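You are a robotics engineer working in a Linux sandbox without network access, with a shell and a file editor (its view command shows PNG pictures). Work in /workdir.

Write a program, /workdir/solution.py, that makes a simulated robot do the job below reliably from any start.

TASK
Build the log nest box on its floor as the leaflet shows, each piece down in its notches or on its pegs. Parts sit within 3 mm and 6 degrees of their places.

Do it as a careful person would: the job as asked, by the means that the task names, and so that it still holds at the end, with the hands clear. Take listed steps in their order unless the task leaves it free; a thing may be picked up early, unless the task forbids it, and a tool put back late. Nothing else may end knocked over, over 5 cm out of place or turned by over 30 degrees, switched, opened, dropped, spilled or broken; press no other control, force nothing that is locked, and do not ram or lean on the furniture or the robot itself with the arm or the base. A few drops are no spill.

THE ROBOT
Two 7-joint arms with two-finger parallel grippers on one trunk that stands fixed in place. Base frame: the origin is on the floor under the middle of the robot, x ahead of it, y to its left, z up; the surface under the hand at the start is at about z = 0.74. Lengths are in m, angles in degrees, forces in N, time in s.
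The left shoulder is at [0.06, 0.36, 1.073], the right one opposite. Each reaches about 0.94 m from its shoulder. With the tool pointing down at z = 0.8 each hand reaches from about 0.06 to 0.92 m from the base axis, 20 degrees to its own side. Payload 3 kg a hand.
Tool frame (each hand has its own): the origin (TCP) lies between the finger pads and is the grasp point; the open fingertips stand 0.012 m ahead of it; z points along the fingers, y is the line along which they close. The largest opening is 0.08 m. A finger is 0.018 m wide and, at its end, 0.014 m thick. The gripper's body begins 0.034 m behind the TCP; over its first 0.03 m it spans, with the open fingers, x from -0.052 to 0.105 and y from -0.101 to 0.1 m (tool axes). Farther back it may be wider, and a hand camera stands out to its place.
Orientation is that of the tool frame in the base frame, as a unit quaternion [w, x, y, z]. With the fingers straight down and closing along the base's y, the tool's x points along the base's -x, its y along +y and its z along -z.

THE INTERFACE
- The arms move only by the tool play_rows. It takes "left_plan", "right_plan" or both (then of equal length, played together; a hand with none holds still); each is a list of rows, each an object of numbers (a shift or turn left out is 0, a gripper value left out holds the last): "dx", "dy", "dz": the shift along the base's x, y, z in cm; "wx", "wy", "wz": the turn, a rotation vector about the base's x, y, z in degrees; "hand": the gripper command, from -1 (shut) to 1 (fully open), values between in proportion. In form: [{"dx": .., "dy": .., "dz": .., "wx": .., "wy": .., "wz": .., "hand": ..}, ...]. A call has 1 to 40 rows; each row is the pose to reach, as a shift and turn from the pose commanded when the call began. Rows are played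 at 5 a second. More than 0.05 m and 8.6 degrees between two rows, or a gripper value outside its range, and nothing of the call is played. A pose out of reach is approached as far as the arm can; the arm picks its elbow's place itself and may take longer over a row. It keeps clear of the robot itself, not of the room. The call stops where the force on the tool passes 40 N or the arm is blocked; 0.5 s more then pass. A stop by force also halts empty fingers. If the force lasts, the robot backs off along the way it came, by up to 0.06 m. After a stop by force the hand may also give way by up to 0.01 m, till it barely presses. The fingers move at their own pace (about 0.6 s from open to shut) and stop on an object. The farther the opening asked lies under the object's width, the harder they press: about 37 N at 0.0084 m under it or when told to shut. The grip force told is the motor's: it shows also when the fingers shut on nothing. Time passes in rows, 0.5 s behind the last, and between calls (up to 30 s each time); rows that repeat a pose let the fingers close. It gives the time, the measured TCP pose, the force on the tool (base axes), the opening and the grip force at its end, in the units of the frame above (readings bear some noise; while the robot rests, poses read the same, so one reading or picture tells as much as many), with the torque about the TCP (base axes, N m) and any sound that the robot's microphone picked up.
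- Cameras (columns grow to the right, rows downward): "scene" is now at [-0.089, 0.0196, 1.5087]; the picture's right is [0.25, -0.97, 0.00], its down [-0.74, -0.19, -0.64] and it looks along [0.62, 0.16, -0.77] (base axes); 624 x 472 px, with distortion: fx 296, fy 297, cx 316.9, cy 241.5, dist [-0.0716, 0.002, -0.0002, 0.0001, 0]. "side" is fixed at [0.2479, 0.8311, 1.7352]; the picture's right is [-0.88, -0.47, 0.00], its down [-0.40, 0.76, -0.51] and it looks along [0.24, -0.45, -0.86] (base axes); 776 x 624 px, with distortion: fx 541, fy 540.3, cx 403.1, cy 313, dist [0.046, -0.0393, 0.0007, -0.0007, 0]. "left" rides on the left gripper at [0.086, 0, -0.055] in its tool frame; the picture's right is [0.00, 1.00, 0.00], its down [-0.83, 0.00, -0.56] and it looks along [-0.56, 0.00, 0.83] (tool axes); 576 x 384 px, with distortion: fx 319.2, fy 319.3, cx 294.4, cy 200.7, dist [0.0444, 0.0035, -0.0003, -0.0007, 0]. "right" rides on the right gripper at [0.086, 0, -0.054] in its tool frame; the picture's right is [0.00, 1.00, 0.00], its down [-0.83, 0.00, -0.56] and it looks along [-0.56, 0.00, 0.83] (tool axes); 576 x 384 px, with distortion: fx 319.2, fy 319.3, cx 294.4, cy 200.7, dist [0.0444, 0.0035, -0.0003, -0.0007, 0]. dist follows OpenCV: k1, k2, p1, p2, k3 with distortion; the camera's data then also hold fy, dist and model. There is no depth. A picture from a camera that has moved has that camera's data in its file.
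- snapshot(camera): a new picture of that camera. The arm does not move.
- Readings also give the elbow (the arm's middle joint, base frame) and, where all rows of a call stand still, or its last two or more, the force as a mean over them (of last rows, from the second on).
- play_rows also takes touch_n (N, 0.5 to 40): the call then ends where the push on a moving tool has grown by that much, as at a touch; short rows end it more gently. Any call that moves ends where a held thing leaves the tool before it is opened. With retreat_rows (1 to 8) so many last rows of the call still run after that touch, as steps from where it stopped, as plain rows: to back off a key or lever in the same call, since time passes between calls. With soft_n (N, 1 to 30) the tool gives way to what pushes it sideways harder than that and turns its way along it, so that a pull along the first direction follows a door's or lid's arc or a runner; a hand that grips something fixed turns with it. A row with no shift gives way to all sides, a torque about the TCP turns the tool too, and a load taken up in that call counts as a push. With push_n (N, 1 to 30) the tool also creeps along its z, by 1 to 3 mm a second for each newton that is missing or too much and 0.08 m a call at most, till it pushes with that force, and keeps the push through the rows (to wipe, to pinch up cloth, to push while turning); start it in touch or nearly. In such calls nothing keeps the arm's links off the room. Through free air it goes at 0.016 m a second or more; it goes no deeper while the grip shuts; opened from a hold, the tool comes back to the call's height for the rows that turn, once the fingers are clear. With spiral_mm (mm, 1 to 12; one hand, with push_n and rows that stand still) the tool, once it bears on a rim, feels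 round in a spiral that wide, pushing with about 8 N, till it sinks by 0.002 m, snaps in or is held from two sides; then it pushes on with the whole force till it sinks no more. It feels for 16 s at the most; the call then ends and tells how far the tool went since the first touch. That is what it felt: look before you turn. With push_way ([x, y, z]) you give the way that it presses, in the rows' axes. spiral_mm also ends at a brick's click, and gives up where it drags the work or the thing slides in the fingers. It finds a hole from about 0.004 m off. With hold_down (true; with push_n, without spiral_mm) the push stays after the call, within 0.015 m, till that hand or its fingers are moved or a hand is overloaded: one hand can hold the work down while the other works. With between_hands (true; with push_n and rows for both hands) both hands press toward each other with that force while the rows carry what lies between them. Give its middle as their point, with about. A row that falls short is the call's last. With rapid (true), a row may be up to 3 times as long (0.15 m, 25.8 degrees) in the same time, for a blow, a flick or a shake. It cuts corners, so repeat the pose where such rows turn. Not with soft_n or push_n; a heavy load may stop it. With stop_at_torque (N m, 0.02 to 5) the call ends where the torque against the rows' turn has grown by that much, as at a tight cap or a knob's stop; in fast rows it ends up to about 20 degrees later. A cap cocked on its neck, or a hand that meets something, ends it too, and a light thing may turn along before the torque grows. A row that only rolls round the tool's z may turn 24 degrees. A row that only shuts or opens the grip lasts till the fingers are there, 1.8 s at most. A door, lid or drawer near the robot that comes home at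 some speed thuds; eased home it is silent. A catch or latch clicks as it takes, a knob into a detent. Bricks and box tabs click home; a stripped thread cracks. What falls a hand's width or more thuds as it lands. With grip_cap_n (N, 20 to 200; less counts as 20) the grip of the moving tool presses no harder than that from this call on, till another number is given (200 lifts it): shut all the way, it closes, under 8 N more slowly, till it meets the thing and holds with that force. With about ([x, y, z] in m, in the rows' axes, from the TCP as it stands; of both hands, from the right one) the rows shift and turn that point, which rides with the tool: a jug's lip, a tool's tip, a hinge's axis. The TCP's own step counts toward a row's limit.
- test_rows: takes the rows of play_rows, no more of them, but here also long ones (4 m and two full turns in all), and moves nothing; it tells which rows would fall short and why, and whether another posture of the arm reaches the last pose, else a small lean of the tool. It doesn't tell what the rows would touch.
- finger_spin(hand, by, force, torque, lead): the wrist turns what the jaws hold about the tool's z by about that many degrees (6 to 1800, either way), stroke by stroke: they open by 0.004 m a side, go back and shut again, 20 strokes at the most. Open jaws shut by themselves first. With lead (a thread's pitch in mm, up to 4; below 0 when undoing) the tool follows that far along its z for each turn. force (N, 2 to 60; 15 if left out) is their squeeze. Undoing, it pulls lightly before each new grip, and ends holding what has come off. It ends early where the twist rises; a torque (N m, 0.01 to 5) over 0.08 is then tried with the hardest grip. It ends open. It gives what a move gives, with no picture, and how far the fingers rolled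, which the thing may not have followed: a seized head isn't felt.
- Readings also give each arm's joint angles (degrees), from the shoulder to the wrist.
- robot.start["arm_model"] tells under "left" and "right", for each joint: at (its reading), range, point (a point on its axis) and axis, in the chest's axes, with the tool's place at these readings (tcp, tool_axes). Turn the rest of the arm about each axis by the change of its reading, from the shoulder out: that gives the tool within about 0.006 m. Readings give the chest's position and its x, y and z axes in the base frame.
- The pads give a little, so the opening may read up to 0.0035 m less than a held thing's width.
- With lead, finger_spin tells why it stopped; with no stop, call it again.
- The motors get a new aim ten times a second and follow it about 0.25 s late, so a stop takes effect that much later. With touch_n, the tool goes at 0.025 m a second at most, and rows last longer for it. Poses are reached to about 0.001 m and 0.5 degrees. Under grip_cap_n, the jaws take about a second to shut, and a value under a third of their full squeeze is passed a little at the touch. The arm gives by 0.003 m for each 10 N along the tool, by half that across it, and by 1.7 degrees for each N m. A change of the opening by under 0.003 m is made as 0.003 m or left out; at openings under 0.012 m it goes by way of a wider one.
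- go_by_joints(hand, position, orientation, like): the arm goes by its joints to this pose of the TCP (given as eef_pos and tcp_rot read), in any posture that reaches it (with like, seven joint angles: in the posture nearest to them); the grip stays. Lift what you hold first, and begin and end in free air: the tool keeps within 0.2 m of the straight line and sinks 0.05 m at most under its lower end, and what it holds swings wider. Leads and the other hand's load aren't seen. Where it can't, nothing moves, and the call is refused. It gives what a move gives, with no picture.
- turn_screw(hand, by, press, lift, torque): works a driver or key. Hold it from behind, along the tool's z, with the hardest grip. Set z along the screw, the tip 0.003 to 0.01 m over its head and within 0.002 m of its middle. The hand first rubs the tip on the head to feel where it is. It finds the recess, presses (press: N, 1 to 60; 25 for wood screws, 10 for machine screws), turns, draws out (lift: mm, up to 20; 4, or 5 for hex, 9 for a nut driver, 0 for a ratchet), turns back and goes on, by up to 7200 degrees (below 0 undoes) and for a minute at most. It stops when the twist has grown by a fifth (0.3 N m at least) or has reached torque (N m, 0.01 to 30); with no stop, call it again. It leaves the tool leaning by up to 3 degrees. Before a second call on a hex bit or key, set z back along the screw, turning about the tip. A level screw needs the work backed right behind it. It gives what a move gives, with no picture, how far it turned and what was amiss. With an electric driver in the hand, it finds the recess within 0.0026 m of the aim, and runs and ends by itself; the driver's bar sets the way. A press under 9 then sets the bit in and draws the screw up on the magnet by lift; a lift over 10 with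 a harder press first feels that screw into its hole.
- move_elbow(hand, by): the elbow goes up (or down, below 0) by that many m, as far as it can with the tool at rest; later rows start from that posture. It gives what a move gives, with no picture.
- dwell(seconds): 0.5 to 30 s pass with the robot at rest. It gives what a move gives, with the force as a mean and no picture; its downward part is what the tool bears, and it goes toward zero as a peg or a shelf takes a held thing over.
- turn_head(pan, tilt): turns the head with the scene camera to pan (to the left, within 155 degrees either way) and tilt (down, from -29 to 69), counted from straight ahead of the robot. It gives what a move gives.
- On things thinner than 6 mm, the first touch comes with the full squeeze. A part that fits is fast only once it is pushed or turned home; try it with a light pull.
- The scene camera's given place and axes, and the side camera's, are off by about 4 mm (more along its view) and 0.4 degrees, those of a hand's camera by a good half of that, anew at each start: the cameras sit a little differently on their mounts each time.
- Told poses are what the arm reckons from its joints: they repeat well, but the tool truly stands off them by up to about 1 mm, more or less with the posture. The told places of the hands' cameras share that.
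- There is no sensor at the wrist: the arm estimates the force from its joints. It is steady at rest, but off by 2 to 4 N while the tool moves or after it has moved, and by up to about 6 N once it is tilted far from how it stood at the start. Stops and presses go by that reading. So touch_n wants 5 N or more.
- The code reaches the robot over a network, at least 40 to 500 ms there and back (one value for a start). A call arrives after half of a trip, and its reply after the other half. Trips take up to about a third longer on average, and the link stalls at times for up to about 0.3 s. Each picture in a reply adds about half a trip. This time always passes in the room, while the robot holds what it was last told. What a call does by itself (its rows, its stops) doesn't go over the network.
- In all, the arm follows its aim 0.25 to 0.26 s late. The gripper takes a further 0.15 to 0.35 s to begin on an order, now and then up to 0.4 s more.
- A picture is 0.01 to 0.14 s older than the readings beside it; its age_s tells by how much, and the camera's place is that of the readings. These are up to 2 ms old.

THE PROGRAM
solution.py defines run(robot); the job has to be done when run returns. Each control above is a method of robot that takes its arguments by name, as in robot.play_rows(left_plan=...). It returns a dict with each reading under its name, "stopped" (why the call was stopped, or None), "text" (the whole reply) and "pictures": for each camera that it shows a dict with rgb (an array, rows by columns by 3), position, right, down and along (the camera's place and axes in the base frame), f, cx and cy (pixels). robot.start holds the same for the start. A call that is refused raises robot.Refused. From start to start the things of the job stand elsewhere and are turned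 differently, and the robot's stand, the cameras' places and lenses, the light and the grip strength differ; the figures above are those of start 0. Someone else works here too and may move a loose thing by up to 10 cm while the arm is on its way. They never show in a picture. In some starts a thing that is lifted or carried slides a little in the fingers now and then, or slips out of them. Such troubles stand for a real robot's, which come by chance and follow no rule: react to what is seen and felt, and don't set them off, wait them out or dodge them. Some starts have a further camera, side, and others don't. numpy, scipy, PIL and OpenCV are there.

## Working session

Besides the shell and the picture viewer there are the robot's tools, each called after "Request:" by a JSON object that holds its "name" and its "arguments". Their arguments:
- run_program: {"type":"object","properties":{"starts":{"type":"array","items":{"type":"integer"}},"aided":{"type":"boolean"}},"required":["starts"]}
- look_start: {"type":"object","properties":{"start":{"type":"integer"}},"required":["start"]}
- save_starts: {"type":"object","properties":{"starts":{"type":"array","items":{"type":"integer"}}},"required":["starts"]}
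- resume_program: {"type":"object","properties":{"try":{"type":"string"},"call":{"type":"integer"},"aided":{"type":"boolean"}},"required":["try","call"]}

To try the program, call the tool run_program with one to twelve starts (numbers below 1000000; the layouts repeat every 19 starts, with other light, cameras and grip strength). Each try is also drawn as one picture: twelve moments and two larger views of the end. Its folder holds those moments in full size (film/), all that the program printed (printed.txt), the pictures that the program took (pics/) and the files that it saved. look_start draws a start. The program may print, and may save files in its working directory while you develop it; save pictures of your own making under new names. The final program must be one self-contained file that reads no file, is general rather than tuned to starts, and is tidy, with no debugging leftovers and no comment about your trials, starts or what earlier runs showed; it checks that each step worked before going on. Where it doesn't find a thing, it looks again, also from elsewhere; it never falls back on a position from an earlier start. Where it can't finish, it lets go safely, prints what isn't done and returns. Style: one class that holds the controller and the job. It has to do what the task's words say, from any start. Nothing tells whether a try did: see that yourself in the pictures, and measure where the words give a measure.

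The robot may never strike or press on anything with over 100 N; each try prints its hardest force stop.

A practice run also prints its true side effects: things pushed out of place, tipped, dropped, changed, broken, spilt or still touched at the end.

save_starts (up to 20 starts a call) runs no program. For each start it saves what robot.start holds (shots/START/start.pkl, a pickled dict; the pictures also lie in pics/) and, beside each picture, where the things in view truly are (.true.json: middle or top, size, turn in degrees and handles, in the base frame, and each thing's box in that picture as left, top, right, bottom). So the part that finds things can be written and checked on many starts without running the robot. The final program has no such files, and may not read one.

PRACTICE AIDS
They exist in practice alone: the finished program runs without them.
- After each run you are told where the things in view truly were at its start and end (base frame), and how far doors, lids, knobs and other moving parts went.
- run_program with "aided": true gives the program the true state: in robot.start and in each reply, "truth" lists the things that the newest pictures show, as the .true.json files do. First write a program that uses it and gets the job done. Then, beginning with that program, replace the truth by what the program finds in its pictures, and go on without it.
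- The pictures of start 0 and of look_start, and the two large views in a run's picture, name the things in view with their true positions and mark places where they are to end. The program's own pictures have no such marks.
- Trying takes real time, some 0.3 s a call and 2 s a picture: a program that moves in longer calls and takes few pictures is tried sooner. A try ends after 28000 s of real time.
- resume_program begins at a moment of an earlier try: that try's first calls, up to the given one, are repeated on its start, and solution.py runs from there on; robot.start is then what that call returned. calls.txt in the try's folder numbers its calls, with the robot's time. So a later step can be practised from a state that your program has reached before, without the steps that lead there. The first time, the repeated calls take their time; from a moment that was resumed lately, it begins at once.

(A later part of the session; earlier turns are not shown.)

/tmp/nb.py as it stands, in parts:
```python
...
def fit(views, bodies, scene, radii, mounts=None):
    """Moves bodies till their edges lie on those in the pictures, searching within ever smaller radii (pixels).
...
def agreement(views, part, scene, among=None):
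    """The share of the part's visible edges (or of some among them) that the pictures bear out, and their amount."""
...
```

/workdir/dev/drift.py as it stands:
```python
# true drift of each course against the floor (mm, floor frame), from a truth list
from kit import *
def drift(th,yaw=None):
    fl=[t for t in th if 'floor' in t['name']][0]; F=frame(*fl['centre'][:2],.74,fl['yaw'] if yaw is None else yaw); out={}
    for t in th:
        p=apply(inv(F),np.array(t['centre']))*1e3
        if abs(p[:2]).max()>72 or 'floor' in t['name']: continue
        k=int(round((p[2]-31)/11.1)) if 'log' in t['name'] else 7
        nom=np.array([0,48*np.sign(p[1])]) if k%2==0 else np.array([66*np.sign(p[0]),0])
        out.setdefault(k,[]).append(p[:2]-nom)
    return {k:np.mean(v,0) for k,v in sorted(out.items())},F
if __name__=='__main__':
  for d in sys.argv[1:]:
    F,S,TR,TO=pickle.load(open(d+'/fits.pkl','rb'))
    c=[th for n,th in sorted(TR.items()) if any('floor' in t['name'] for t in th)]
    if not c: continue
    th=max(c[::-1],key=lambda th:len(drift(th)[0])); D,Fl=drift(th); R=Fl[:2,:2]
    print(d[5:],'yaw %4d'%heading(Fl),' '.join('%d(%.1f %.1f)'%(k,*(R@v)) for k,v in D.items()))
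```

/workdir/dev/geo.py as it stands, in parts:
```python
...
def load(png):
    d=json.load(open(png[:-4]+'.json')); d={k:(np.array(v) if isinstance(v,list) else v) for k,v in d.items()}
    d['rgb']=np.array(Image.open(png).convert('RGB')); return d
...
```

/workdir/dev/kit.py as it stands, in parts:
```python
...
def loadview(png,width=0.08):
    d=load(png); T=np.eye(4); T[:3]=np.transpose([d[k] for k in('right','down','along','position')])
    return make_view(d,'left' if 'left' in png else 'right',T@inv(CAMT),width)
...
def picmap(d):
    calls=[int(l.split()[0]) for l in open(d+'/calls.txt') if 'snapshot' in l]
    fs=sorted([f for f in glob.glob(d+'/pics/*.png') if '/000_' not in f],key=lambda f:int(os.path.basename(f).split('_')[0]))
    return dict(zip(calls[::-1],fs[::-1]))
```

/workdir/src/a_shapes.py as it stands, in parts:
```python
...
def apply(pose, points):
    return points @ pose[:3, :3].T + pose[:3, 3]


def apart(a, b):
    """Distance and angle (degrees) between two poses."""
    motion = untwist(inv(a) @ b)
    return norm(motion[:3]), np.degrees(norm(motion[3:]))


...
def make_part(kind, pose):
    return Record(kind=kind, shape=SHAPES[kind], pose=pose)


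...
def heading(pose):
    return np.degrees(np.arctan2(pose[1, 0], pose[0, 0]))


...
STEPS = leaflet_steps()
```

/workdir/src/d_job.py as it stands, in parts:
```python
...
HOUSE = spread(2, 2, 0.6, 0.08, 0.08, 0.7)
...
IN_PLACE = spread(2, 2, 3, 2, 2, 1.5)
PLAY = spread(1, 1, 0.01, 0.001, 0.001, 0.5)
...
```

```bash
cd /workdir && for r in runs/021_*; do echo "## $r"; grep -E "PLUMB" $r/log.txt; grep "lower short" $r/log.txt | awk '{print $5}' | tr '\n' ' '; echo; done; python dev/drift.py runs/021_*
```

```text
## runs/021_start30
[133 341s] PLUMB 6 aim base [-0.99  0.63] yaw 0.00
[168 432s] PLUMB 8 aim base [-0.31  0.28] yaw 0.23
[202 517s] PLUMB 10 aim base [-0.91  0.83] yaw -0.40
[244 623s] PLUMB 12 aim base [-0.42 -0.14] yaw -0.08
[278 712s] PLUMB 14 aim base [-0.54 -0.23] yaw 0.02
[312 798s] PLUMB 16 aim base [-0.79  0.6 ] yaw 0.44
0.34 5.37 1.95 0.34 0.65 1.18 1.13 0.45 0.20 1.49 1.81 0.90 0.66 -0.07 -0.06 0.07 0.77 1.92 0.78 -0.41 -0.46 
## runs/021_start37
[144 330s] PLUMB 6 aim base [-0.47  0.46] yaw 0.40
[178 409s] PLUMB 8 aim base [-0.53 -0.25] yaw 0.19
[210 475s] PLUMB 10 aim base [-0.33  0.63] yaw -0.01
[288 641s] PLUMB 12 aim base [-0.94 -0.43] yaw 0.50
[333 729s] PLUMB 14 aim base [-0.73  0.4 ] yaw 0.04
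[369 812s] PLUMB 16 aim base [-0.97  0.25] yaw -0.07
0.68 1.39 1.05 0.74 1.05 0.37 1.06 0.21 0.71 0.52 0.85 0.67 0.08 0.92 4.36 0.19 1.06 0.40 0.76 0.07 -0.13 1.01 1.07 12.71 0.97 -0.12 
## runs/021_start38
[142 349s] PLUMB 6 aim base [-0.8   0.67] yaw 0.10
[174 417s] PLUMB 8 aim base [-0.63  0.05] yaw -0.50
[206 493s] PLUMB 10 aim base [-0.55  0.84] yaw 0.46
[248 593s] PLUMB 12 aim base [-0.99 -0.6 ] yaw 0.13
[280 667s] PLUMB 14 aim base [-0.98 -0.12] yaw -0.50
[314 751s] PLUMB 16 aim base [-1.    0.06] yaw 0.22
-0.00 0.60 1.31 1.19 0.87 1.39 0.71 1.58 1.00 0.57 1.10 0.78 -0.34 2.00 2.20 -0.02 -0.00 0.57 1.32 1.34 -0.46 
## runs/021_start44
[182 381s] PLUMB 6 aim base [-0.29  0.53] yaw -0.03
[214 441s] PLUMB 8 aim base [-0.75  0.08] yaw -0.37
[248 512s] PLUMB 10 aim base [-0.37 -0.85] yaw -0.08
[290 601s] PLUMB 12 aim base [-0.3  -0.09] yaw 0.35
[322 664s] PLUMB 14 aim base [-0.87 -0.12] yaw -0.40
[409 838s] PLUMB 16 aim base [-0.07 -0.3 ] yaw 0.23
0.15 0.98 5.48 4.31 0.90 1.16 0.88 0.34 1.00 1.07 0.72 0.92 0.52 0.24 -0.16 0.99 0.29 3.52 -0.01 0.13 0.15 1.82 1.24 1.01 -0.41 
021_start30 yaw   92 0(0.0 -0.5) 1(0.5 -1.0) 2(1.0 -0.5) 3(0.5 -0.5) 4(0.0 -0.5) 5(0.5 -0.5) 6(0.0 -0.5) 7(-0.7 -1.0)
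021_start37 yaw  168 0(0.5 -0.0) 1(0.5 -0.0) 2(1.0 -0.0) 3(1.5 -0.0) 4(1.5 -0.0) 5(1.5 0.5) 6(1.0 -0.0) 7(1.4 0.7)
021_start38 yaw -179 0(0.5 0.0) 1(1.0 0.0) 2(1.0 0.0) 3(1.0 0.0) 4(1.0 0.0) 5(1.0 0.5) 6(1.0 0.0) 7(1.0 0.8)
021_start44 yaw -175 0(0.5 0.0) 1(0.5 0.0) 2(0.5 0.0) 3(0.5 0.5) 4(0.5 1.0) 5(1.0 1.0) 6(1.0 1.0) 7(1.3 1.2)
```

```bash
cd /workdir && python dev/ends.py runs/021_*; ls runs/021_start44; ls runs/021_start44/film; cat dev/ends.py; cat dev/tl.py; cat dev/kit.py
```

```text
calls.txt
film
film.png
fits.pkl
log.txt
pics
printed.txt
solution.py
00_0s.png
01_33s.png
02_78s.png
03_115s.png
04_161s.png
05_226s.png
06_319s.png
07_402s.png
08_561s.png
09_779s.png
10_865s.png
11_1001s.png
# the program's own last close picture of each run, with the model drawn at the nominal places
from kit import *
ims=[]
for d in sys.argv[1:]:
    fs=sorted(glob.glob(d+'/pics/*.png'),key=lambda f:int(os.path.basename(f).split('_')[0]))
    a=cv2.resize(np.array(Image.open(fs[-1]).convert('RGB')),(576,384)); b=np.array(Image.open(sorted(glob.glob(d+'/film/*.png'))[-1]).convert('RGB'))
    b=cv2.resize(b,(int(b.shape[1]*384/b.shape[0]),384)); b=cv2.resize(b,(512,384))
    im=np.hstack([a,b]); cv2.putText(im,d.split('/')[-1],(8,22),0,.7,(255,255,255),2); ims.append(im)
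tile(ims,2,'v/a.png',.85)
import pickle,sys,numpy as np
F,S,TR,TO=pickle.load(open(sys.argv[1]+'/fits.pkl','rb'))
for r in sys.argv[2:]:
    a,b=map(int,r.split('-'))
    for n in range(a,b+1):
        if n in TO: h,p,q,w,f,j=TO[n]; print(n,h[0],p,'w',w,'F',f,j)
import sys,glob,json,pickle,time,os
import numpy as np, cv2
from PIL import Image
sys.path.insert(0,'/workdir/dev')
from geo import load
G={'__name__':'nb'}
open('/tmp/nb.py','w').write(''.join(open(f).read() for f in sorted(glob.glob('/workdir/src/[a-y]_*.py')))); exec(compile(open('/tmp/nb.py').read(),'/tmp/nb.py','exec'),G)
globals().update({k:v for k,v in G.items() if not k.startswith('__')})
CAMT=np.eye(4); CAMT[:3,:3]=np.array([[0,1,0],[-.829,0,-.559],[-.559,0,.829]]).T; CAMT[:3,3]=[.086,0,-.055]
def loadview(png,width=0.08):
    d=load(png); T=np.eye(4); T[:3]=np.transpose([d[k] for k in('right','down','along','position')])
    return make_view(d,'left' if 'left' in png else 'right',T@inv(CAMT),width)
COL={'floor':(255,0,255),'long log':(0,255,255),'short log':(0,0,255),'gable':(255,0,0),'ridge':(0,255,0),'roof':(255,255,0),'chimney':(255,255,255),'leaflet':(255,0,255)}
def overlay(view,parts,k=2,scene=None):
    im=cv2.resize(view.rgb,None,fx=k,fy=k,interpolation=cv2.INTER_CUBIC)
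    for p in parts:
        i=outline(view,p,scene or parts)
        for u in project(view,apply(p.pose,p.shape.points[i])): cv2.circle(im,tuple(np.round(((u+.5)*k-.5)*8).astype(int)),6,COL[p.kind],-1,cv2.LINE_AA,3)
    return im
def tile(ims,cols,out,scale=1):
    ims=list(ims)
    while len(ims)%cols: ims.append(0*ims[0])
    M=np.vstack([np.hstack(ims[i:i+cols]) for i in range(0,len(ims),cols)])
    Image.fromarray(cv2.resize(M,None,fx=scale,fy=scale,interpolation=cv2.INTER_AREA)).save(out)
def yawof(T): return np.degrees(np.arctan2(T[1,0],T[0,0]))
def desc(p): return '%s %.1f %.1f %.1f y%.1f'%(p.kind,*(p.pose[:3,3]*1e3),yawof(p.pose))
def picmap(d):
    calls=[int(l.split()[0]) for l in open(d+'/calls.txt') if 'snapshot' in l]
    fs=sorted([f for f in glob.glob(d+'/pics/*.png') if '/000_' not in f],key=lambda f:int(os.path.basename(f).split('_')[0]))
    return dict(zip(calls[::-1],fs[::-1]))
```

View /workdir/v/a.png

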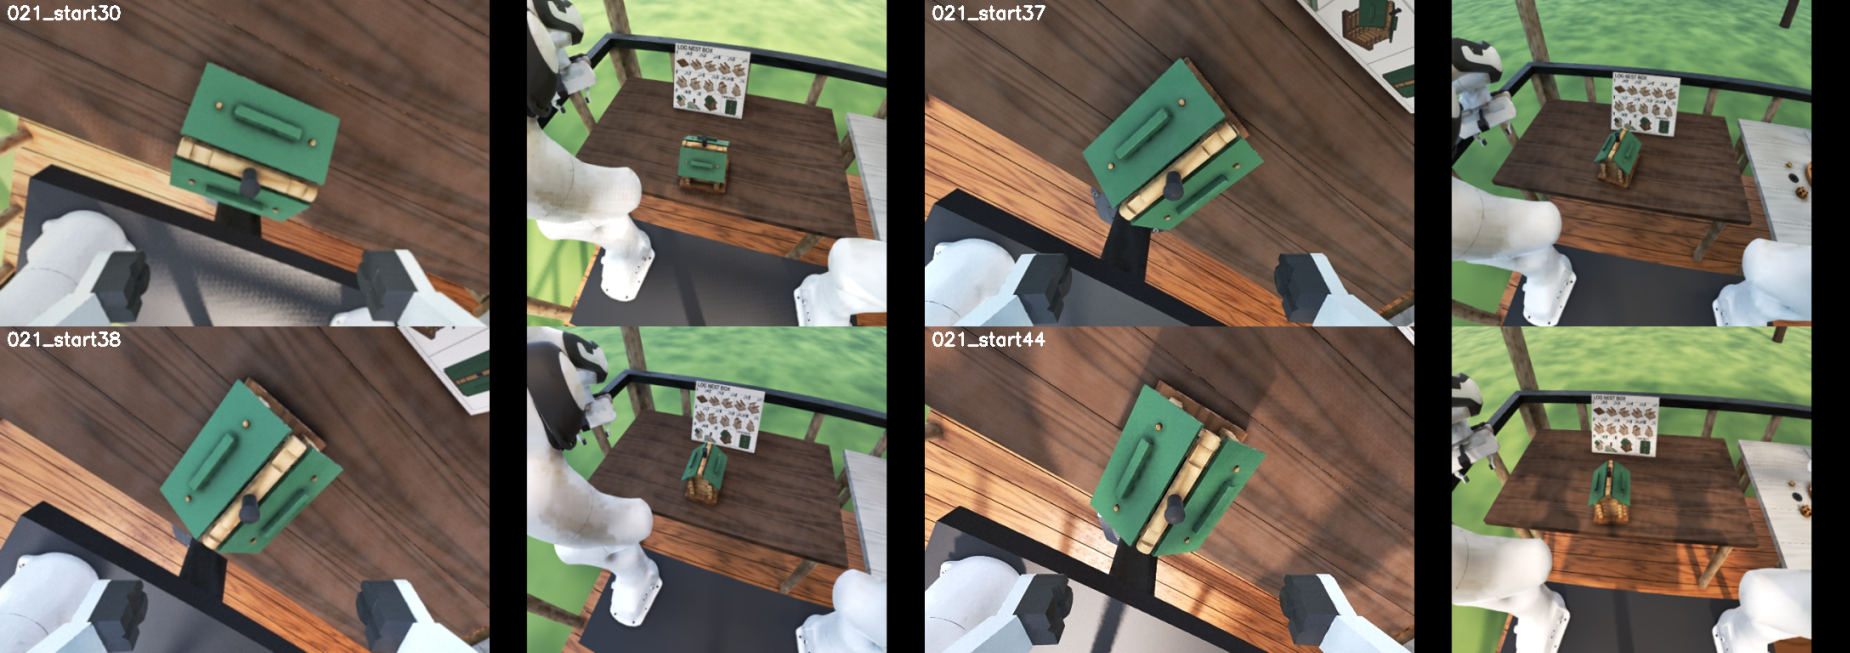

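View /workdir/runs/021_start44/film.png

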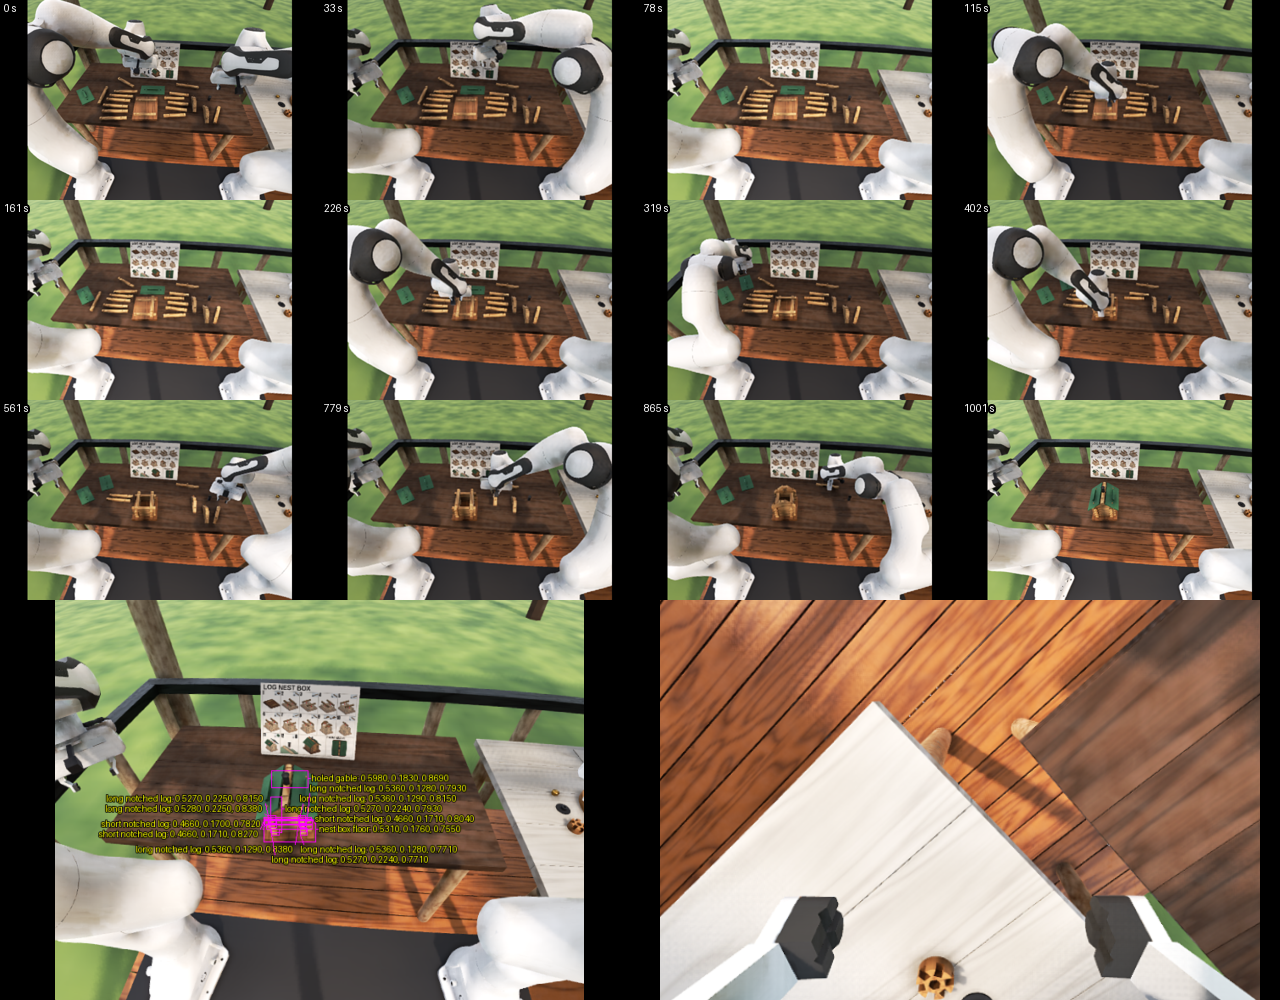

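```bash
cd /workdir && cat dev/t21.py; cat dev/drift.py; ls v | head -50; ls dev
```

```text
# per-picture measurement of the top's offset against the floor
from kit import *
from drift import drift
import re
PITCH=11.1
def steps():
    out=[]
    for i,(k,p) in enumerate(STEPS):
        p=p.copy(); c=min(i//2,7); p[2,3]+=(0.1+(PITCH-11)*c)*MM; out.append((k,p))
    return out
ST=steps()
def house_at(pose,n): f=resting('floor',*pose[:2,3],heading(pose)); return [make_part('floor',f)]+[make_part(k,f@p) for k,p in ST[:n]]
FLAT=spread(1,1,.01,.001,.001,.5)
def pictures(d):
    F,S,TR,TO=pickle.load(open(d+'/fits.pkl','rb')); PM=picmap(d); last={f[0]:f for f in F}
    for n,f in sorted(last.items()):
        n,h,pose,w,scene,before=f
        if scene[0][0]!='floor' or norm(before[0][:3,3]-scene[0][1][:3,3])>.01: continue
        fl=scene[0][1]; cnt=0
        for (k,p),(k2,pl) in zip(scene[1:],STEPS):
            if k==k2 and norm((fl@pl-p)[:3,3])<1e-4: cnt+=1
            else: break
        after=len(before)==2; v=loadview(PM[n],w*1e-3); v.pose=pose
        rest=[make_part(*p) for p in scene[1+cnt:len(scene)-after]]
        yield Record(n=n,view=v,floor=fl,count=cnt+after,rest=rest,after=after,truth=TR.get(n),high=(pose[2,3]-.74)*1e3)
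if __name__=='__main__':
  for d in sys.argv[1:]:
    print(d)
    for s in pictures(d):
        if s.count not in (7,8,11,12,13,14): continue
        H=house_at(s.floor,s.count); V=[s.view]; sc=H+s.rest
        fit(V,[(H,HOUSE)],sc,(3,2,2)); F0=H[0].pose.copy(); top=H[-4:]; T0=top[0].pose.copy()
        fit(V,[(H[:1],FLAT),(top,FLAT)],sc,(3,2,2,2))
        Ft=top[0].pose@inv(T0)@F0; e=(Ft-H[0].pose)[:2,3]*1e3
        print('  ',s.n,s.count,'A' if s.after else 'b','h%d'%s.high,'cam',s.view.pose[:2,2].round(1),'D',e.round(1),'yaw %.1f'%(heading(inv(H[0].pose)@Ft)),'floor agr %.2f %d'%agreement(V,H[0],sc))
# true drift of each course against the floor (mm, floor frame), from a truth list
from kit import *
def drift(th,yaw=None):
    fl=[t for t in th if 'floor' in t['name']][0]; F=frame(*fl['centre'][:2],.74,fl['yaw'] if yaw is None else yaw); out={}
    for t in th:
        p=apply(inv(F),np.array(t['centre']))*1e3
        if abs(p[:2]).max()>72 or 'floor' in t['name']: continue
        k=int(round((p[2]-31)/11.1)) if 'log' in t['name'] else 7
        nom=np.array([0,48*np.sign(p[1])]) if k%2==0 else np.array([66*np.sign(p[0]),0])
        out.setdefault(k,[]).append(p[:2]-nom)
    return {k:np.mean(v,0) for k,v in sorted(out.items())},F
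if __name__=='__main__':
  for d in sys.argv[1:]:
    F,S,TR,TO=pickle.load(open(d+'/fits.pkl','rb'))
    c=[th for n,th in sorted(TR.items()) if any('floor' in t['name'] for t in th)]
    if not c: continue
    th=max(c[::-1],key=lambda th:len(drift(th)[0])); D,Fl=drift(th); R=Fl[:2,:2]
    print(d[5:],'yaw %4d'%heading(Fl),' '.join('%d(%.1f %.1f)'%(k,*(R@v)) for k,v in D.items()))
a.png
b.png
c.png
leaf.png
leaf0.png
leaf1.png
sc0.png
sc12.png
sc18.png
sc6.png
base.py
crop.py
drift.py
ed.py
ends.py
ev.sh
fit1.pkl
fit1.py
fit2.pkl
fit2.py
fit3.pkl
fit3.py
fit4.py
geo.py
kit.py
moved.py
ov.py
shapefit.py
sheet.py
slides.py
sumlog.py
surv.py
t1.py
t10.py
t11.py
t12.py
t13.py
t14.py
t15.py
t16.py
t17.py
t18.py
t19.py
t2.py
t20.py
t21.py
t22.py
t23.py
t24.py
t3.py
t4.py
t5.py
t6.py
t7.py
t8.py
t9.py
tl.py
tr.py
```

```bash
cd /workdir && grep -n -B12 -A6 "Step 15" runs/021_start44/log.txt | cut -c1-220; grep -n -B12 -A6 "Step 2:" runs/021_start44/log.txt | cut -c1-220
```

```text
150-[314 646s]    fit floor [ 0.3 -0.3  0.4  0.   0.1 -0.1] like 0.38 agr 0.74 amt 673 
151-[315 650s]    lower short 0.29 dF [-0.9  0.4  1.3] w 0.0212 err [ 0.9  0.   0.3  0.1  0.  -0.1]
152-[318 654s]    fit floor [ 0.  -0.2  0.5 -0.   0.1  0.2] like 0.84 agr 0.79 amt 1001 
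153-[318 654s]    fit long log [-0.4 -0.5  1.9  0.2  0.6  0.4] like 0.82 agr 0.84 amt 287 rolled 0.65
154-[322 664s] PLUMB 14 aim base [-0.87 -0.12] yaw -0.40
155-[324 670s] == step 15 build_in right gable [ 0.512 -0.248] -> [0.467 0.171] cost 6.1 open 38 grip [ 0.  0. 51.  0.  0.  0.] 0s
156-[326 673s]    fit gable [ 0.1  1.2 -0.   0.  -0.   0.1] like 0.91 agr 0.84 amt 205 
157-[331 685s]    search gable [-0.3 -0.4 -0.7  0.6  0.2  0.4] agr 0.80
158-[331 685s]    fit floor [-0.1  1.1  0.8 -0.   0.   0. ] like 0.73 agr 0.74 amt 868 
159-[333 687s]    search gable [-2.  -0.4 -0.9  0.6  1.9  0.4] agr 0.80
160-[333 687s]    fit floor [-0.1 -0.1  1.  -0.  -0.  -0.1] like 0.69 agr 0.71 amt 886 
161-[334 691s]    lower short 3.52 dF [-0.8  1.1  6.2] w 0.0221 err [ 0.1 -0.8  3.5  0.   0.5  0.2]
162:[335 692s] PRINT Step 15: the right hand did not get where it should.
163-[339 698s]    search gable [-0.6  0.4 -0.2 -0.5  1.  -0.4] agr 0.91
164-[341 704s]    lower short -0.01 dF [-0.5  0.1 -0.2] w 0.0221 err [ 0.6  0.  -0.   0.1  0.2 -0.1]
165-[344 708s]    fit gable [ 0.1  0.5 -0.2 -0.  -0.   0.4] like 0.95 agr 0.91 amt 204 
166-[374 749s] survey from 344 house 14 {'gable': 2, 'chimney': 1, 'ridge': 1, 'roof': 2} [0.85 0.86 0.86 0.91] 17s
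167-[375 749s] == step 15 build_in right gable [ 0.576 -0.029] -> [0.467 0.171] cost 5.2 open 38 grip [ 0.  0. 51.  0.  0.  0.] 0s
168-[377 771s]    fit gable [ 0.1  1.1 -0.1 -0.  -0.  -0. ] like 0.97 agr 0.95 amt 203 
4-[40 89s] == step 1 build_in left long log [0.423 0.382] -> [0.536 0.129] cost 7.2 open 38 grip [-18.    0.    4.5   0.    0.    0. ] 5s
5-[42 102s]    fit long log [ 0.2  0.3  0.2  0.   0.  -0. ] like 0.85 agr 0.87 amt 286 rolled 0.66
6-[47 115s]    search long log [ 1.1  0.4  0.4 -0.1  0.3 -0.3] agr 0.72
7-[47 115s]    fit floor [ 0.1 -0.1 -0.4 -0.   0.  -0. ] like 0.71 agr 0.73 amt 356 
8-[49 116s]    search long log [ 0.8  0.5  0.2 -0.1  0.4 -0.4] agr 0.75
9-[49 116s]    fit floor [-0.3  0.5  0.3 -0.   0.  -0.1] like 0.70 agr 0.70 amt 169 
10-[50 120s]    lower short 0.15 dF [-2.  -2.3  1.2] w 0.0212 err [-0.5 -0.3  0.1  0.1  0.1 -0. ]
11-[53 124s]    fit floor [ 0.2 -0.5 -0.7  0.   0.   0. ] like 0.78 agr 0.78 amt 526 
12-[53 124s]    fit long log [-0.  -0.7 -0.4 -0.5  0.1 -0.1] like 0.82 agr 0.85 amt 286 rolled 0.66
13-[54 124s] == step 2 build_in left long log [0.635 0.537] -> [0.528 0.225] cost 7.6 open 38 grip [-18.    0.    4.5   0.    0.    0. ] 4s
14-[56 132s]    fit long log [ 0.4  0.2  0.  -0.   0.  -0.1] like 0.90 agr 0.91 amt 286 rolled 0.69
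15-[57 136s] STOP left stopped in row 17 (left hand): the force on the tool changed by as much as was asked; the commanded pose now lies on the row's line, as far along as the tool got [0.6181, 0.5368, 0.7744] [0.0, -0.9
16:[57 136s] PRINT Step 2: the left hand met something.
17-[88 176s] survey from 59 house 1 {'gable': 2, 'chimney': 1, 'ridge': 1, 'long log': 7, 'short log': 6, 'roof': 2} [0.86 0.86 0.86 0.86] 20s
18-[90 202s] == step 2 build_in left long log [0.568 0.569] -> [0.528 0.224] cost 7.4 open 38 grip [-18.    0.    4.5   0.    0.    0. ] 4s
19-[92 205s]    fit long log [-0.6  0.3  0.5  0.  -0.  -0. ] like 0.75 agr 0.79 amt 275 rolled 0.60
20-[97 216s]    search long log [ 0.7  0.5 -0.4 -0.2  0.2 -0.5] agr 0.72
21-[97 216s]    fit floor [ 0.3 -0.5 -0.1 -0.  -0.  -0.1] like 0.69 agr 0.74 amt 478 
22-[99 218s]    search long log [ 0.9  0.4 -0.6 -0.1  0.2 -0.3] agr 0.78
```

```bash
cd /workdir && python dev/tl.py runs/021_start44 328-341; grep -E "^(334|335|336) " runs/021_start44/calls.txt | cut -c1-600; python dev/tl.py runs/021_start44 391-397; python dev/tl.py runs/021_start37 350-357;  grep -E "^(394|395|396) " runs/021_start44/calls.txt | cut -c1-400
```

```text
328 r [0.5124, -0.2468, 0.7905] w 0.0221 F [-1.1, -1.4, -0.2] [-4.5, 21.4, 15.4, 142.1, -17.8, 18.2, 25.8]
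329 r [0.5125, -0.2469, 0.8806] w 0.0221 F [-1.5, -0.2, -3.2] [-9.5, 6.5, 22.9, 143.9, -5.0, 30.4, 16.5]
330 r [0.4658, 0.1707, 0.9587] w 0.0221 F [-0.1, 0.4, -2.0] [17.6, 34.2, 41.6, 96.9, -25.6, 58.6, -27.0]
332 r [0.4649, 0.1718, 0.9121] w 0.0221 F [-0.5, -1.5, -0.4] [19.8, 37.7, 38.8, 98.1, -28.8, 54.2, -24.8]
334 r [0.4657, 0.1728, 0.8943] w 0.0221 F [-1.3, -0.4, 5.8] [19.7, 39.1, 38.1, 99.0, -29.4, 50.9, -24.6]
335 r [0.4644, 0.1715, 0.919] w 0.0221 F [-0.6, -0.4, -0.6] [18.0, 36.3, 39.7, 100.2, -27.3, 51.3, -25.3]
336 r [0.4637, 0.1682, 1.009] w 0.0221 F [-0.8, -0.8, -1.1] [15.4, 28.9, 43.6, 97.3, -21.4, 60.2, -28.7]
338 r [0.576, -0.0279, 0.8609] w 0.0221 F [-0.6, -1.1, 0.5] [12.7, 29.4, 20.7, 113.1, -16.1, 39.9, 43.0]
340 r [0.5756, -0.0291, 0.8363] w 0.0221 F [-0.8, -1.3, -0.2] [13.7, 31.9, 19.3, 113.5, -17.8, 36.6, 44.2]
341 r [0.5764, -0.0289, 0.7912] w 0.0221 F [-1.3, -1.2, -0.4] [15.2, 37.4, 17.2, 112.3, -19.6, 32.0, 45.2]
334 690.9 s play_rows
335 692.0 s play_rows
336 694.2 s play_rows
392 l [0.5976, -0.1703, 0.8812] w 0.0375 F [-0.4, -1.2, -2.0] [33.1, 51.3, 17.2, 70.5, -15.7, 60.4, 53.6]
394 l [0.5976, -0.17, 0.7912] w 0.0375 F [0.5, -1.1, -2.1] [33.9, 59.8, 15.6, 69.0, -16.2, 53.2, 53.4]
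395 l [0.5973, -0.1697, 0.7914] w 0.0219 F [0.6, -0.1, -0.6] [33.9, 59.7, 15.6, 69.1, -16.3, 53.2, 53.5]
396 l [0.5974, -0.1697, 0.7914] w 0.0219 F [0.6, 0.0, -1.7] [33.9, 59.7, 15.6, 69.1, -16.3, 53.2, 53.5]
397 l [0.597, -0.1689, 0.8812] w 0.0219 F [1.2, 0.6, -2.3] [33.1, 50.9, 16.7, 71.2, -14.4, 59.9, 52.8]
351 r [0.6948, -0.2934, 0.881] w 0.0375 F [2.0, -1.5, 0.5] [0.0, 29.3, 6.4, 107.2, -4.3, 43.9, 38.8]
353 r [0.6963, -0.2912, 0.791] w 0.0375 F [1.3, -1.7, 0.3] [1.2, 39.4, 5.1, 105.9, -5.4, 34.6, 39.2]
354 r [0.6965, -0.2909, 0.7915] w 0.0217 F [0.9, -1.7, 4.5] [1.2, 39.3, 5.1, 105.8, -5.5, 34.8, 39.3]
355 r [0.6967, -0.291, 0.7907] w 0.0221 F [-0.6, -0.7, -0.1] [1.3, 39.5, 5.0, 105.7, -5.5, 34.8, 39.3]
356 r [0.6958, -0.2913, 0.8813] w 0.0221 F [0.9, -1.1, -0.5] [0.7, 29.3, 5.8, 107.2, -4.0, 43.5, 38.4]
357 r [0.5057, 0.2028, 0.9584] w 0.0221 F [0.7, -0.6, -1.6] [28.8, 40.3, 30.4, 81.9, -21.1, 63.5, -15.6]
394 812.6 s play_rows
395 813.8 s play_rows
396 815.0 s play_rows
```

View /workdir/v/leaf.png

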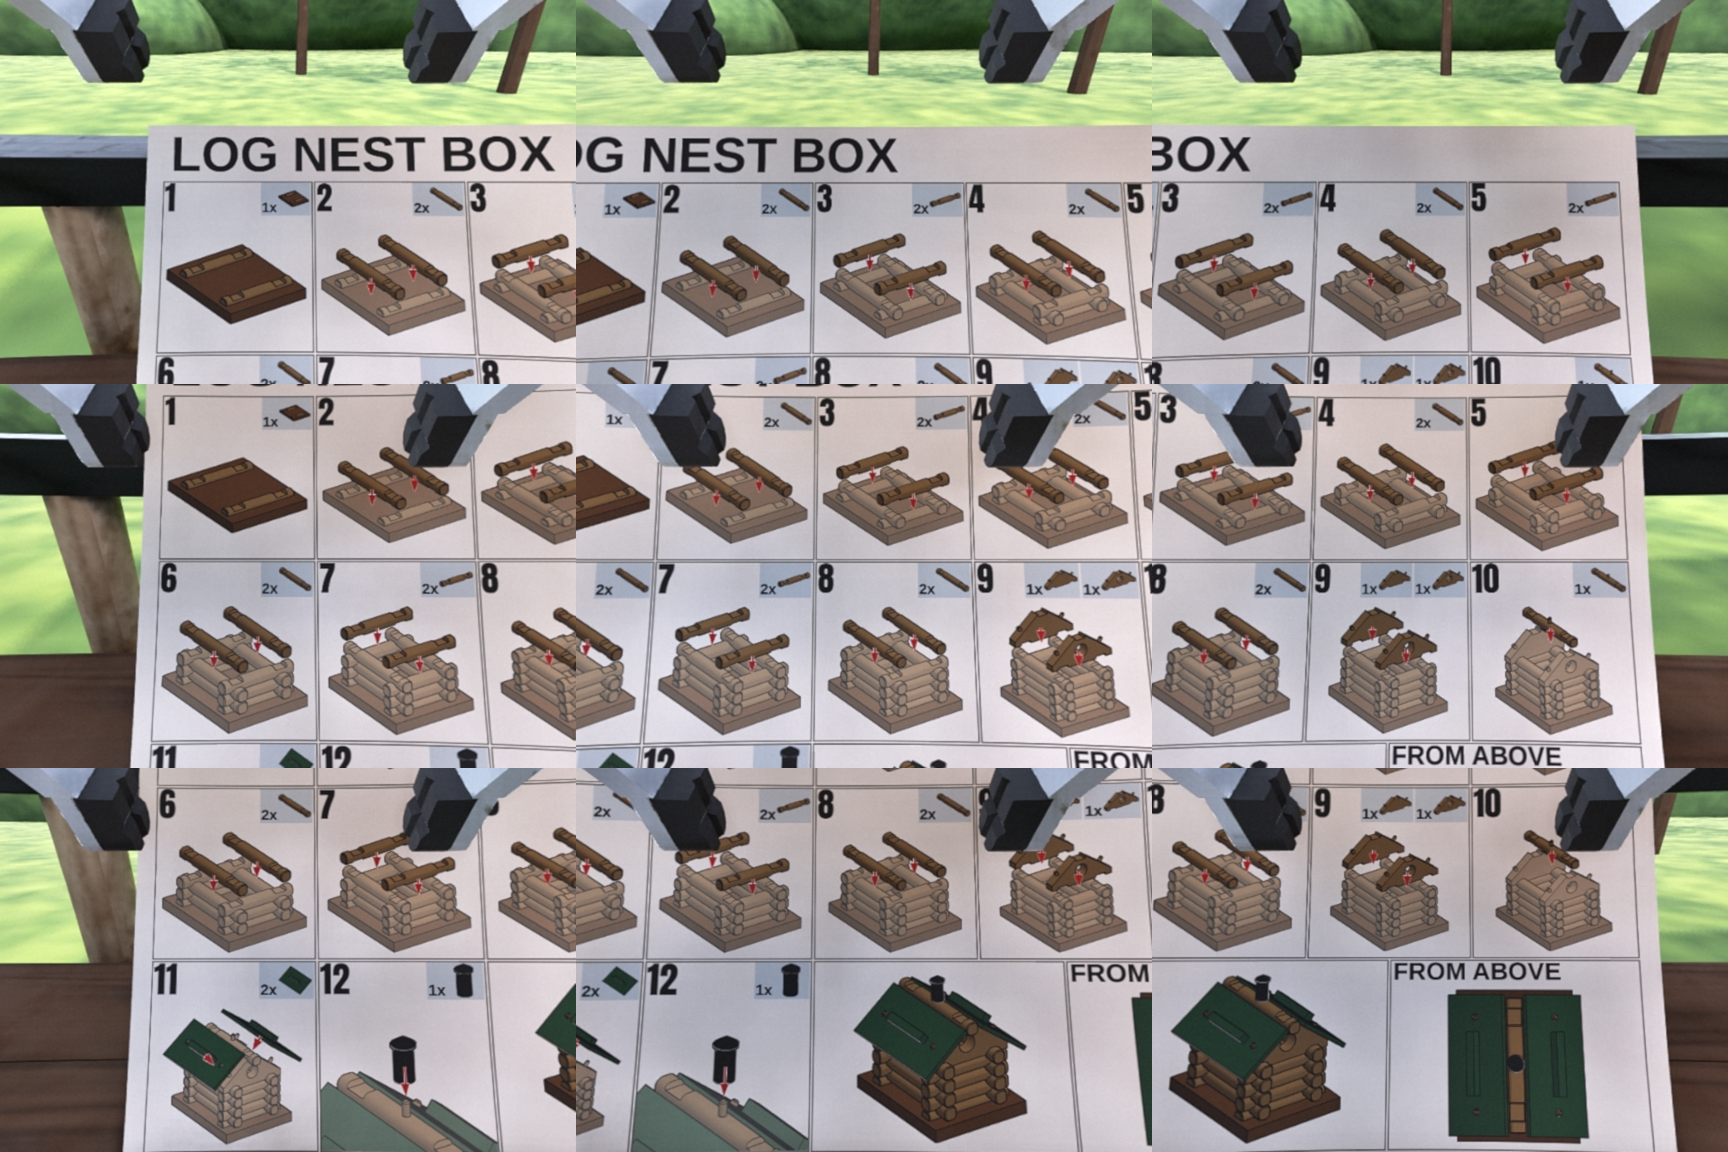

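```bash
cd /workdir && for r in runs/0*; do [ -f $r/log.txt ] && awk -v r=$r '/== step/{s=$0} /passed its limit/{print r; print "   " substr(s,1,170); print "   " substr($0,1,200)}' $r/log.txt; done; echo; cat runs/0[12]*/log.txt | grep "== step" | awk '{print $6, $8}' | sort | uniq -c
```

```text
runs/014_start32
   [346 683s] == step 18 fetch left roof [0.673 0.595] -> [0.624 0.596] cost 1.7 open 30 grip [ 0.   0.  19.5  0.   0.   0. ] 1s
   [350 691s] STOP left stopped in row 1 (left hand): the force on the tool passed its limit at 40 N (the readings are from after the stop); the commanded pose is now the measured one [0.6724, 0.595, 0.7
runs/015_start28
   [100 259s] == step 5 build_in left long log [0.586 0.381] -> [0.508 0.087] cost 8.0 open 32 grip [-18.    0.    4.5   0.    0.    0. ] 3s
   [105 278s] STOP left stopped in row 5 (left hand): the force on the tool passed its limit at 40 N (the readings are from after the stop); the commanded pose is now the measured one [0.5848, 0.364, 0.7
runs/015_start29
   [285 616s] == step 15 build_in right gable [ 0.525 -0.363] -> [0.644 0.11 ] cost 6.8 open 38 grip [ 0.  0. 51.  0.  0.  0.] 0s
   [289 625s] STOP right stopped in row 1 (right hand): the force on the tool passed its limit at 40 N (the readings are from after the stop); the commanded pose is now the measured one [0.5246, -0.3631,
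runs/016_start34
   [155 383s] == step 1 shove left long log [0.468 0.364] -> [0.505 0.365] cost -0.8 open 0 grip [ 20.   23.   -9.2 -69.3 -69.3 -69.3] 1s
   [159 391s] STOP left stopped in row 2 (left hand): the force on the tool passed its limit at 40 N (the readings are from after the stop); the commanded pose is now the measured one [0.4584, 0.383, 0.7
runs/017_start35
   
   [148 384s] STOP right stopped in row 10 (right hand): the force on the tool passed its limit at 40 N (the readings are from after the stop); the commanded pose is now the measured one [0.5967, -0.3503
runs/021_start37
   [350 764s] == step 16 build_in right gable [ 0.695 -0.292] -> [0.506 0.203] cost 6.3 open 38 grip [ 0.  0. 51.  0.  0.  0.] 0s
   [354 776s] STOP right stopped in row 1 (right hand): the force on the tool passed its limit at 40 N (the readings are from after the stop); the commanded pose is now the measured one [0.6965, -0.2909,
runs/021_start44
   [391 801s] == step 16 build_in left gable [ 0.598 -0.17 ] -> [0.598 0.183] cost 6.9 open 38 grip [ 0.  0. 51.  0.  0.  0.] 0s
   [395 814s] STOP left stopped in row 1 (left hand): the force on the tool passed its limit at 40 N (the readings are from after the stop); the commanded pose is now the measured one [0.5973, -0.1697, 0

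      4 ASIDE long
     44 ASIDE roof
      3 build chimney
      8 build gable
     61 build long
      4 build ridge
      7 build roof
     44 build short
     20 build_in chimney
     44 build_in gable
    197 build_in long
     20 build_in ridge
     37 build_in roof
    138 build_in short
      2 fetch gable
     12 fetch long
      1 fetch ridge
     19 fetch roof
      5 fetch short
      4 hand_over gable
      2 hand_over long
      1 hand_over short
     13 shove long
      9 shove short
```

```bash
cd /workdir && cat > dev/t25.py <<'E'
# offsets of the upper parts against the floor in the last views (mm, floor frame)
from kit import *
from drift import drift
for d in sys.argv[1:]:
    F,S,TR,TO=pickle.load(open(d+'/fits.pkl','rb')); PM=picmap(d)
    fs=[f for f in F if isinstance(f[5],str) and sum(k=='chimney' and p[2,3]>.9 for k,p in f[4])]
    V=[]
    for n,h,pose,w,scene,_ in fs:
        v=loadview(PM[n],w*1e-3); v.pose=pose; V.append(v)
    sc=[make_part(*p) for p in fs[0][4]]; H=sc[:21]
    fit(V,[(H,HOUSE)],sc,(5,3,2,2))
    fit(V,[(H[:5],PLAY)]+[([p],IN_PLACE) for p in H[13:]],sc,(4,3,2,2,2))
    print(d,len(V),'views; floor yaw %.0f'%heading(H[0].pose), 'floor agr %.2f %d'%agreement(V,H[0],sc))
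    for p,(k,pl) in zip(H[13:],STEPS[12:]):
        mid=(p.shape.low+p.shape.high)/2
        e=(apply(inv(H[0].pose)@p.pose,mid)-apply(pl,mid))*1e3
        a=np.degrees(np.arccos(np.clip((inv(H[0].pose)@p.pose)[:3,2]@pl[:3,2],-1,1)))
        print('   %-9s'%k,e.round(1),'|%.1f|'%norm(e),'ang %.1f tilt %.1f'%(apart(inv(H[0].pose)@p.pose,pl)[1],a),'agr %.2f %d'%agreement(V,p,sc))
    c=[th for n,th in sorted(TR.items()) if any('floor' in t['name'] for t in th)]
    if c:
        th=max(c[::-1],key=lambda th:len(drift(th)[0])); D,Fl=drift(th); R=H[0].pose[:2,:2].T@Fl[:2,:2]
        print('   truth',' '.join('%d(%.1f %.1f)'%(k,*(R@v)) for k,v in D.items() if k>4))
E
python dev/t25.py runs/021_*
```

```text
runs/021_start30 4 views; floor yaw 92 floor agr 0.77 230
   long log  [-0.  -0.4  0.3] |0.5| ang 0.5 tilt 0.4 agr 0.60 16
   long log  [ 0.1 -0.3 -0.1] |0.3| ang 0.2 tilt 0.0 agr 0.33 10
   gable     [-0.4 -0.6 -1.1] |1.3| ang 0.4 tilt 0.4 agr 0.59 134
   gable     [-0.2  0.3 -1.1] |1.1| ang 0.5 tilt 0.4 agr 0.56 153
   ridge     [ 0.1 -0.1 -0.2] |0.2| ang 0.6 tilt 0.3 agr 0.78 576
   roof      [-0.  -1.7 -1.5] |2.3| ang 0.5 tilt 0.4 agr 0.84 878
   roof      [-0.1  0.9 -1.4] |1.7| ang 0.6 tilt 0.3 agr 0.80 972
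   chimney   [ 0.2 -0.2 -0.9] |0.9| ang 0.5 tilt 0.2 agr 0.82 149
   truth 5(-0.5 -0.5) 6(-0.5 0.0) 7(-0.9 0.7)
runs/021_start37 4 views; floor yaw 168 floor agr 0.92 295
   long log  [-0.7  0.4  0.3] |0.8| ang 0.5 tilt 0.5 agr 0.71 18
   long log  [-0.4  0.4  0.3] |0.6| ang 0.5 tilt 0.4 agr 0.69 15
   gable     [-0.6  0.5 -1.3] |1.5| ang 0.8 tilt 0.7 agr 0.79 153
   gable     [-0.2  0.8 -1.7] |1.9| ang 0.9 tilt 0.9 agr 0.79 173
   ridge     [-0.1  0.5  0.1] |0.6| ang 0.9 tilt 0.9 agr 0.89 578
   roof      [-0.4 -0.9 -0.4] |1.1| ang 0.2 tilt 0.1 agr 0.81 1007
   roof      [ 0.5  1.5 -0.5] |1.7| ang 0.2 tilt 0.1 agr 0.86 918
   chimney   [ 0.2  0.5 -0.3] |0.6| ang 0.2 tilt 0.2 agr 0.93 150
   truth 5(-1.4 -0.8) 6(-1.0 -0.2) 7(-1.3 -1.0)
runs/021_start38 4 views; floor yaw 1 floor agr 0.87 269
   long log  [ 1.4  1.2 -0.7] |2.0| ang 0.4 tilt 0.4 agr 0.82 40
   long log  [ 0.8 -0.2  0.2] |0.8| ang 0.4 tilt 0.3 agr 0.59 17
   gable     [ 0.4 -0.6 -1.1] |1.4| ang 0.6 tilt 0.6 agr 0.65 169
   gable     [ 0.5 -0.5 -1.4] |1.5| ang 0.6 tilt 0.5 agr 0.66 154
   ridge     [ 0.3 -0.4 -0.2] |0.5| ang 0.2 tilt 0.2 agr 0.82 568
   roof      [ 0.8 -1.5 -1.1] |2.0| ang 0.5 tilt 0.5 agr 0.78 900
   roof      [ 0.2  0.9 -0.8] |1.2| ang 0.2 tilt 0.1 agr 0.76 1004
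   chimney   [-0.3 -0.2 -0.4] |0.6| ang 0.1 tilt 0.1 agr 0.92 159
   truth 5(1.0 0.5) 6(1.0 -0.0) 7(1.0 0.8)
runs/021_start44 4 views; floor yaw 5 floor agr 0.78 281
   long log  [2.3 0.7 0. ] |2.4| ang 0.1 tilt 0.1 agr 0.59 28
   long log  [1.7 0.9 1.1] |2.2| ang 0.7 tilt 0.5 agr 0.84 18
   gable     [ 0.8 -0.2 -2.3] |2.5| ang 1.0 tilt 1.0 agr 0.77 173
   gable     [ 1.3  0.4 -1.7] |2.1| ang 0.4 tilt 0.3 agr 0.73 152
   ridge     [ 1.   0.2 -0.4] |1.1| ang 1.4 tilt 1.4 agr 0.89 579
   roof      [ 1.8 -1.2 -1.5] |2.6| ang 0.2 tilt 0.2 agr 0.83 884
   roof      [ 1.4  1.9 -1.2] |2.6| ang 0.2 tilt 0.2 agr 0.83 1009
   chimney   [ 1.2 -0.1 -0.6] |1.3| ang 0.1 tilt 0.0 agr 0.95 156
   truth 5(1.1 0.9) 6(1.1 0.9) 7(1.4 1.1)
```

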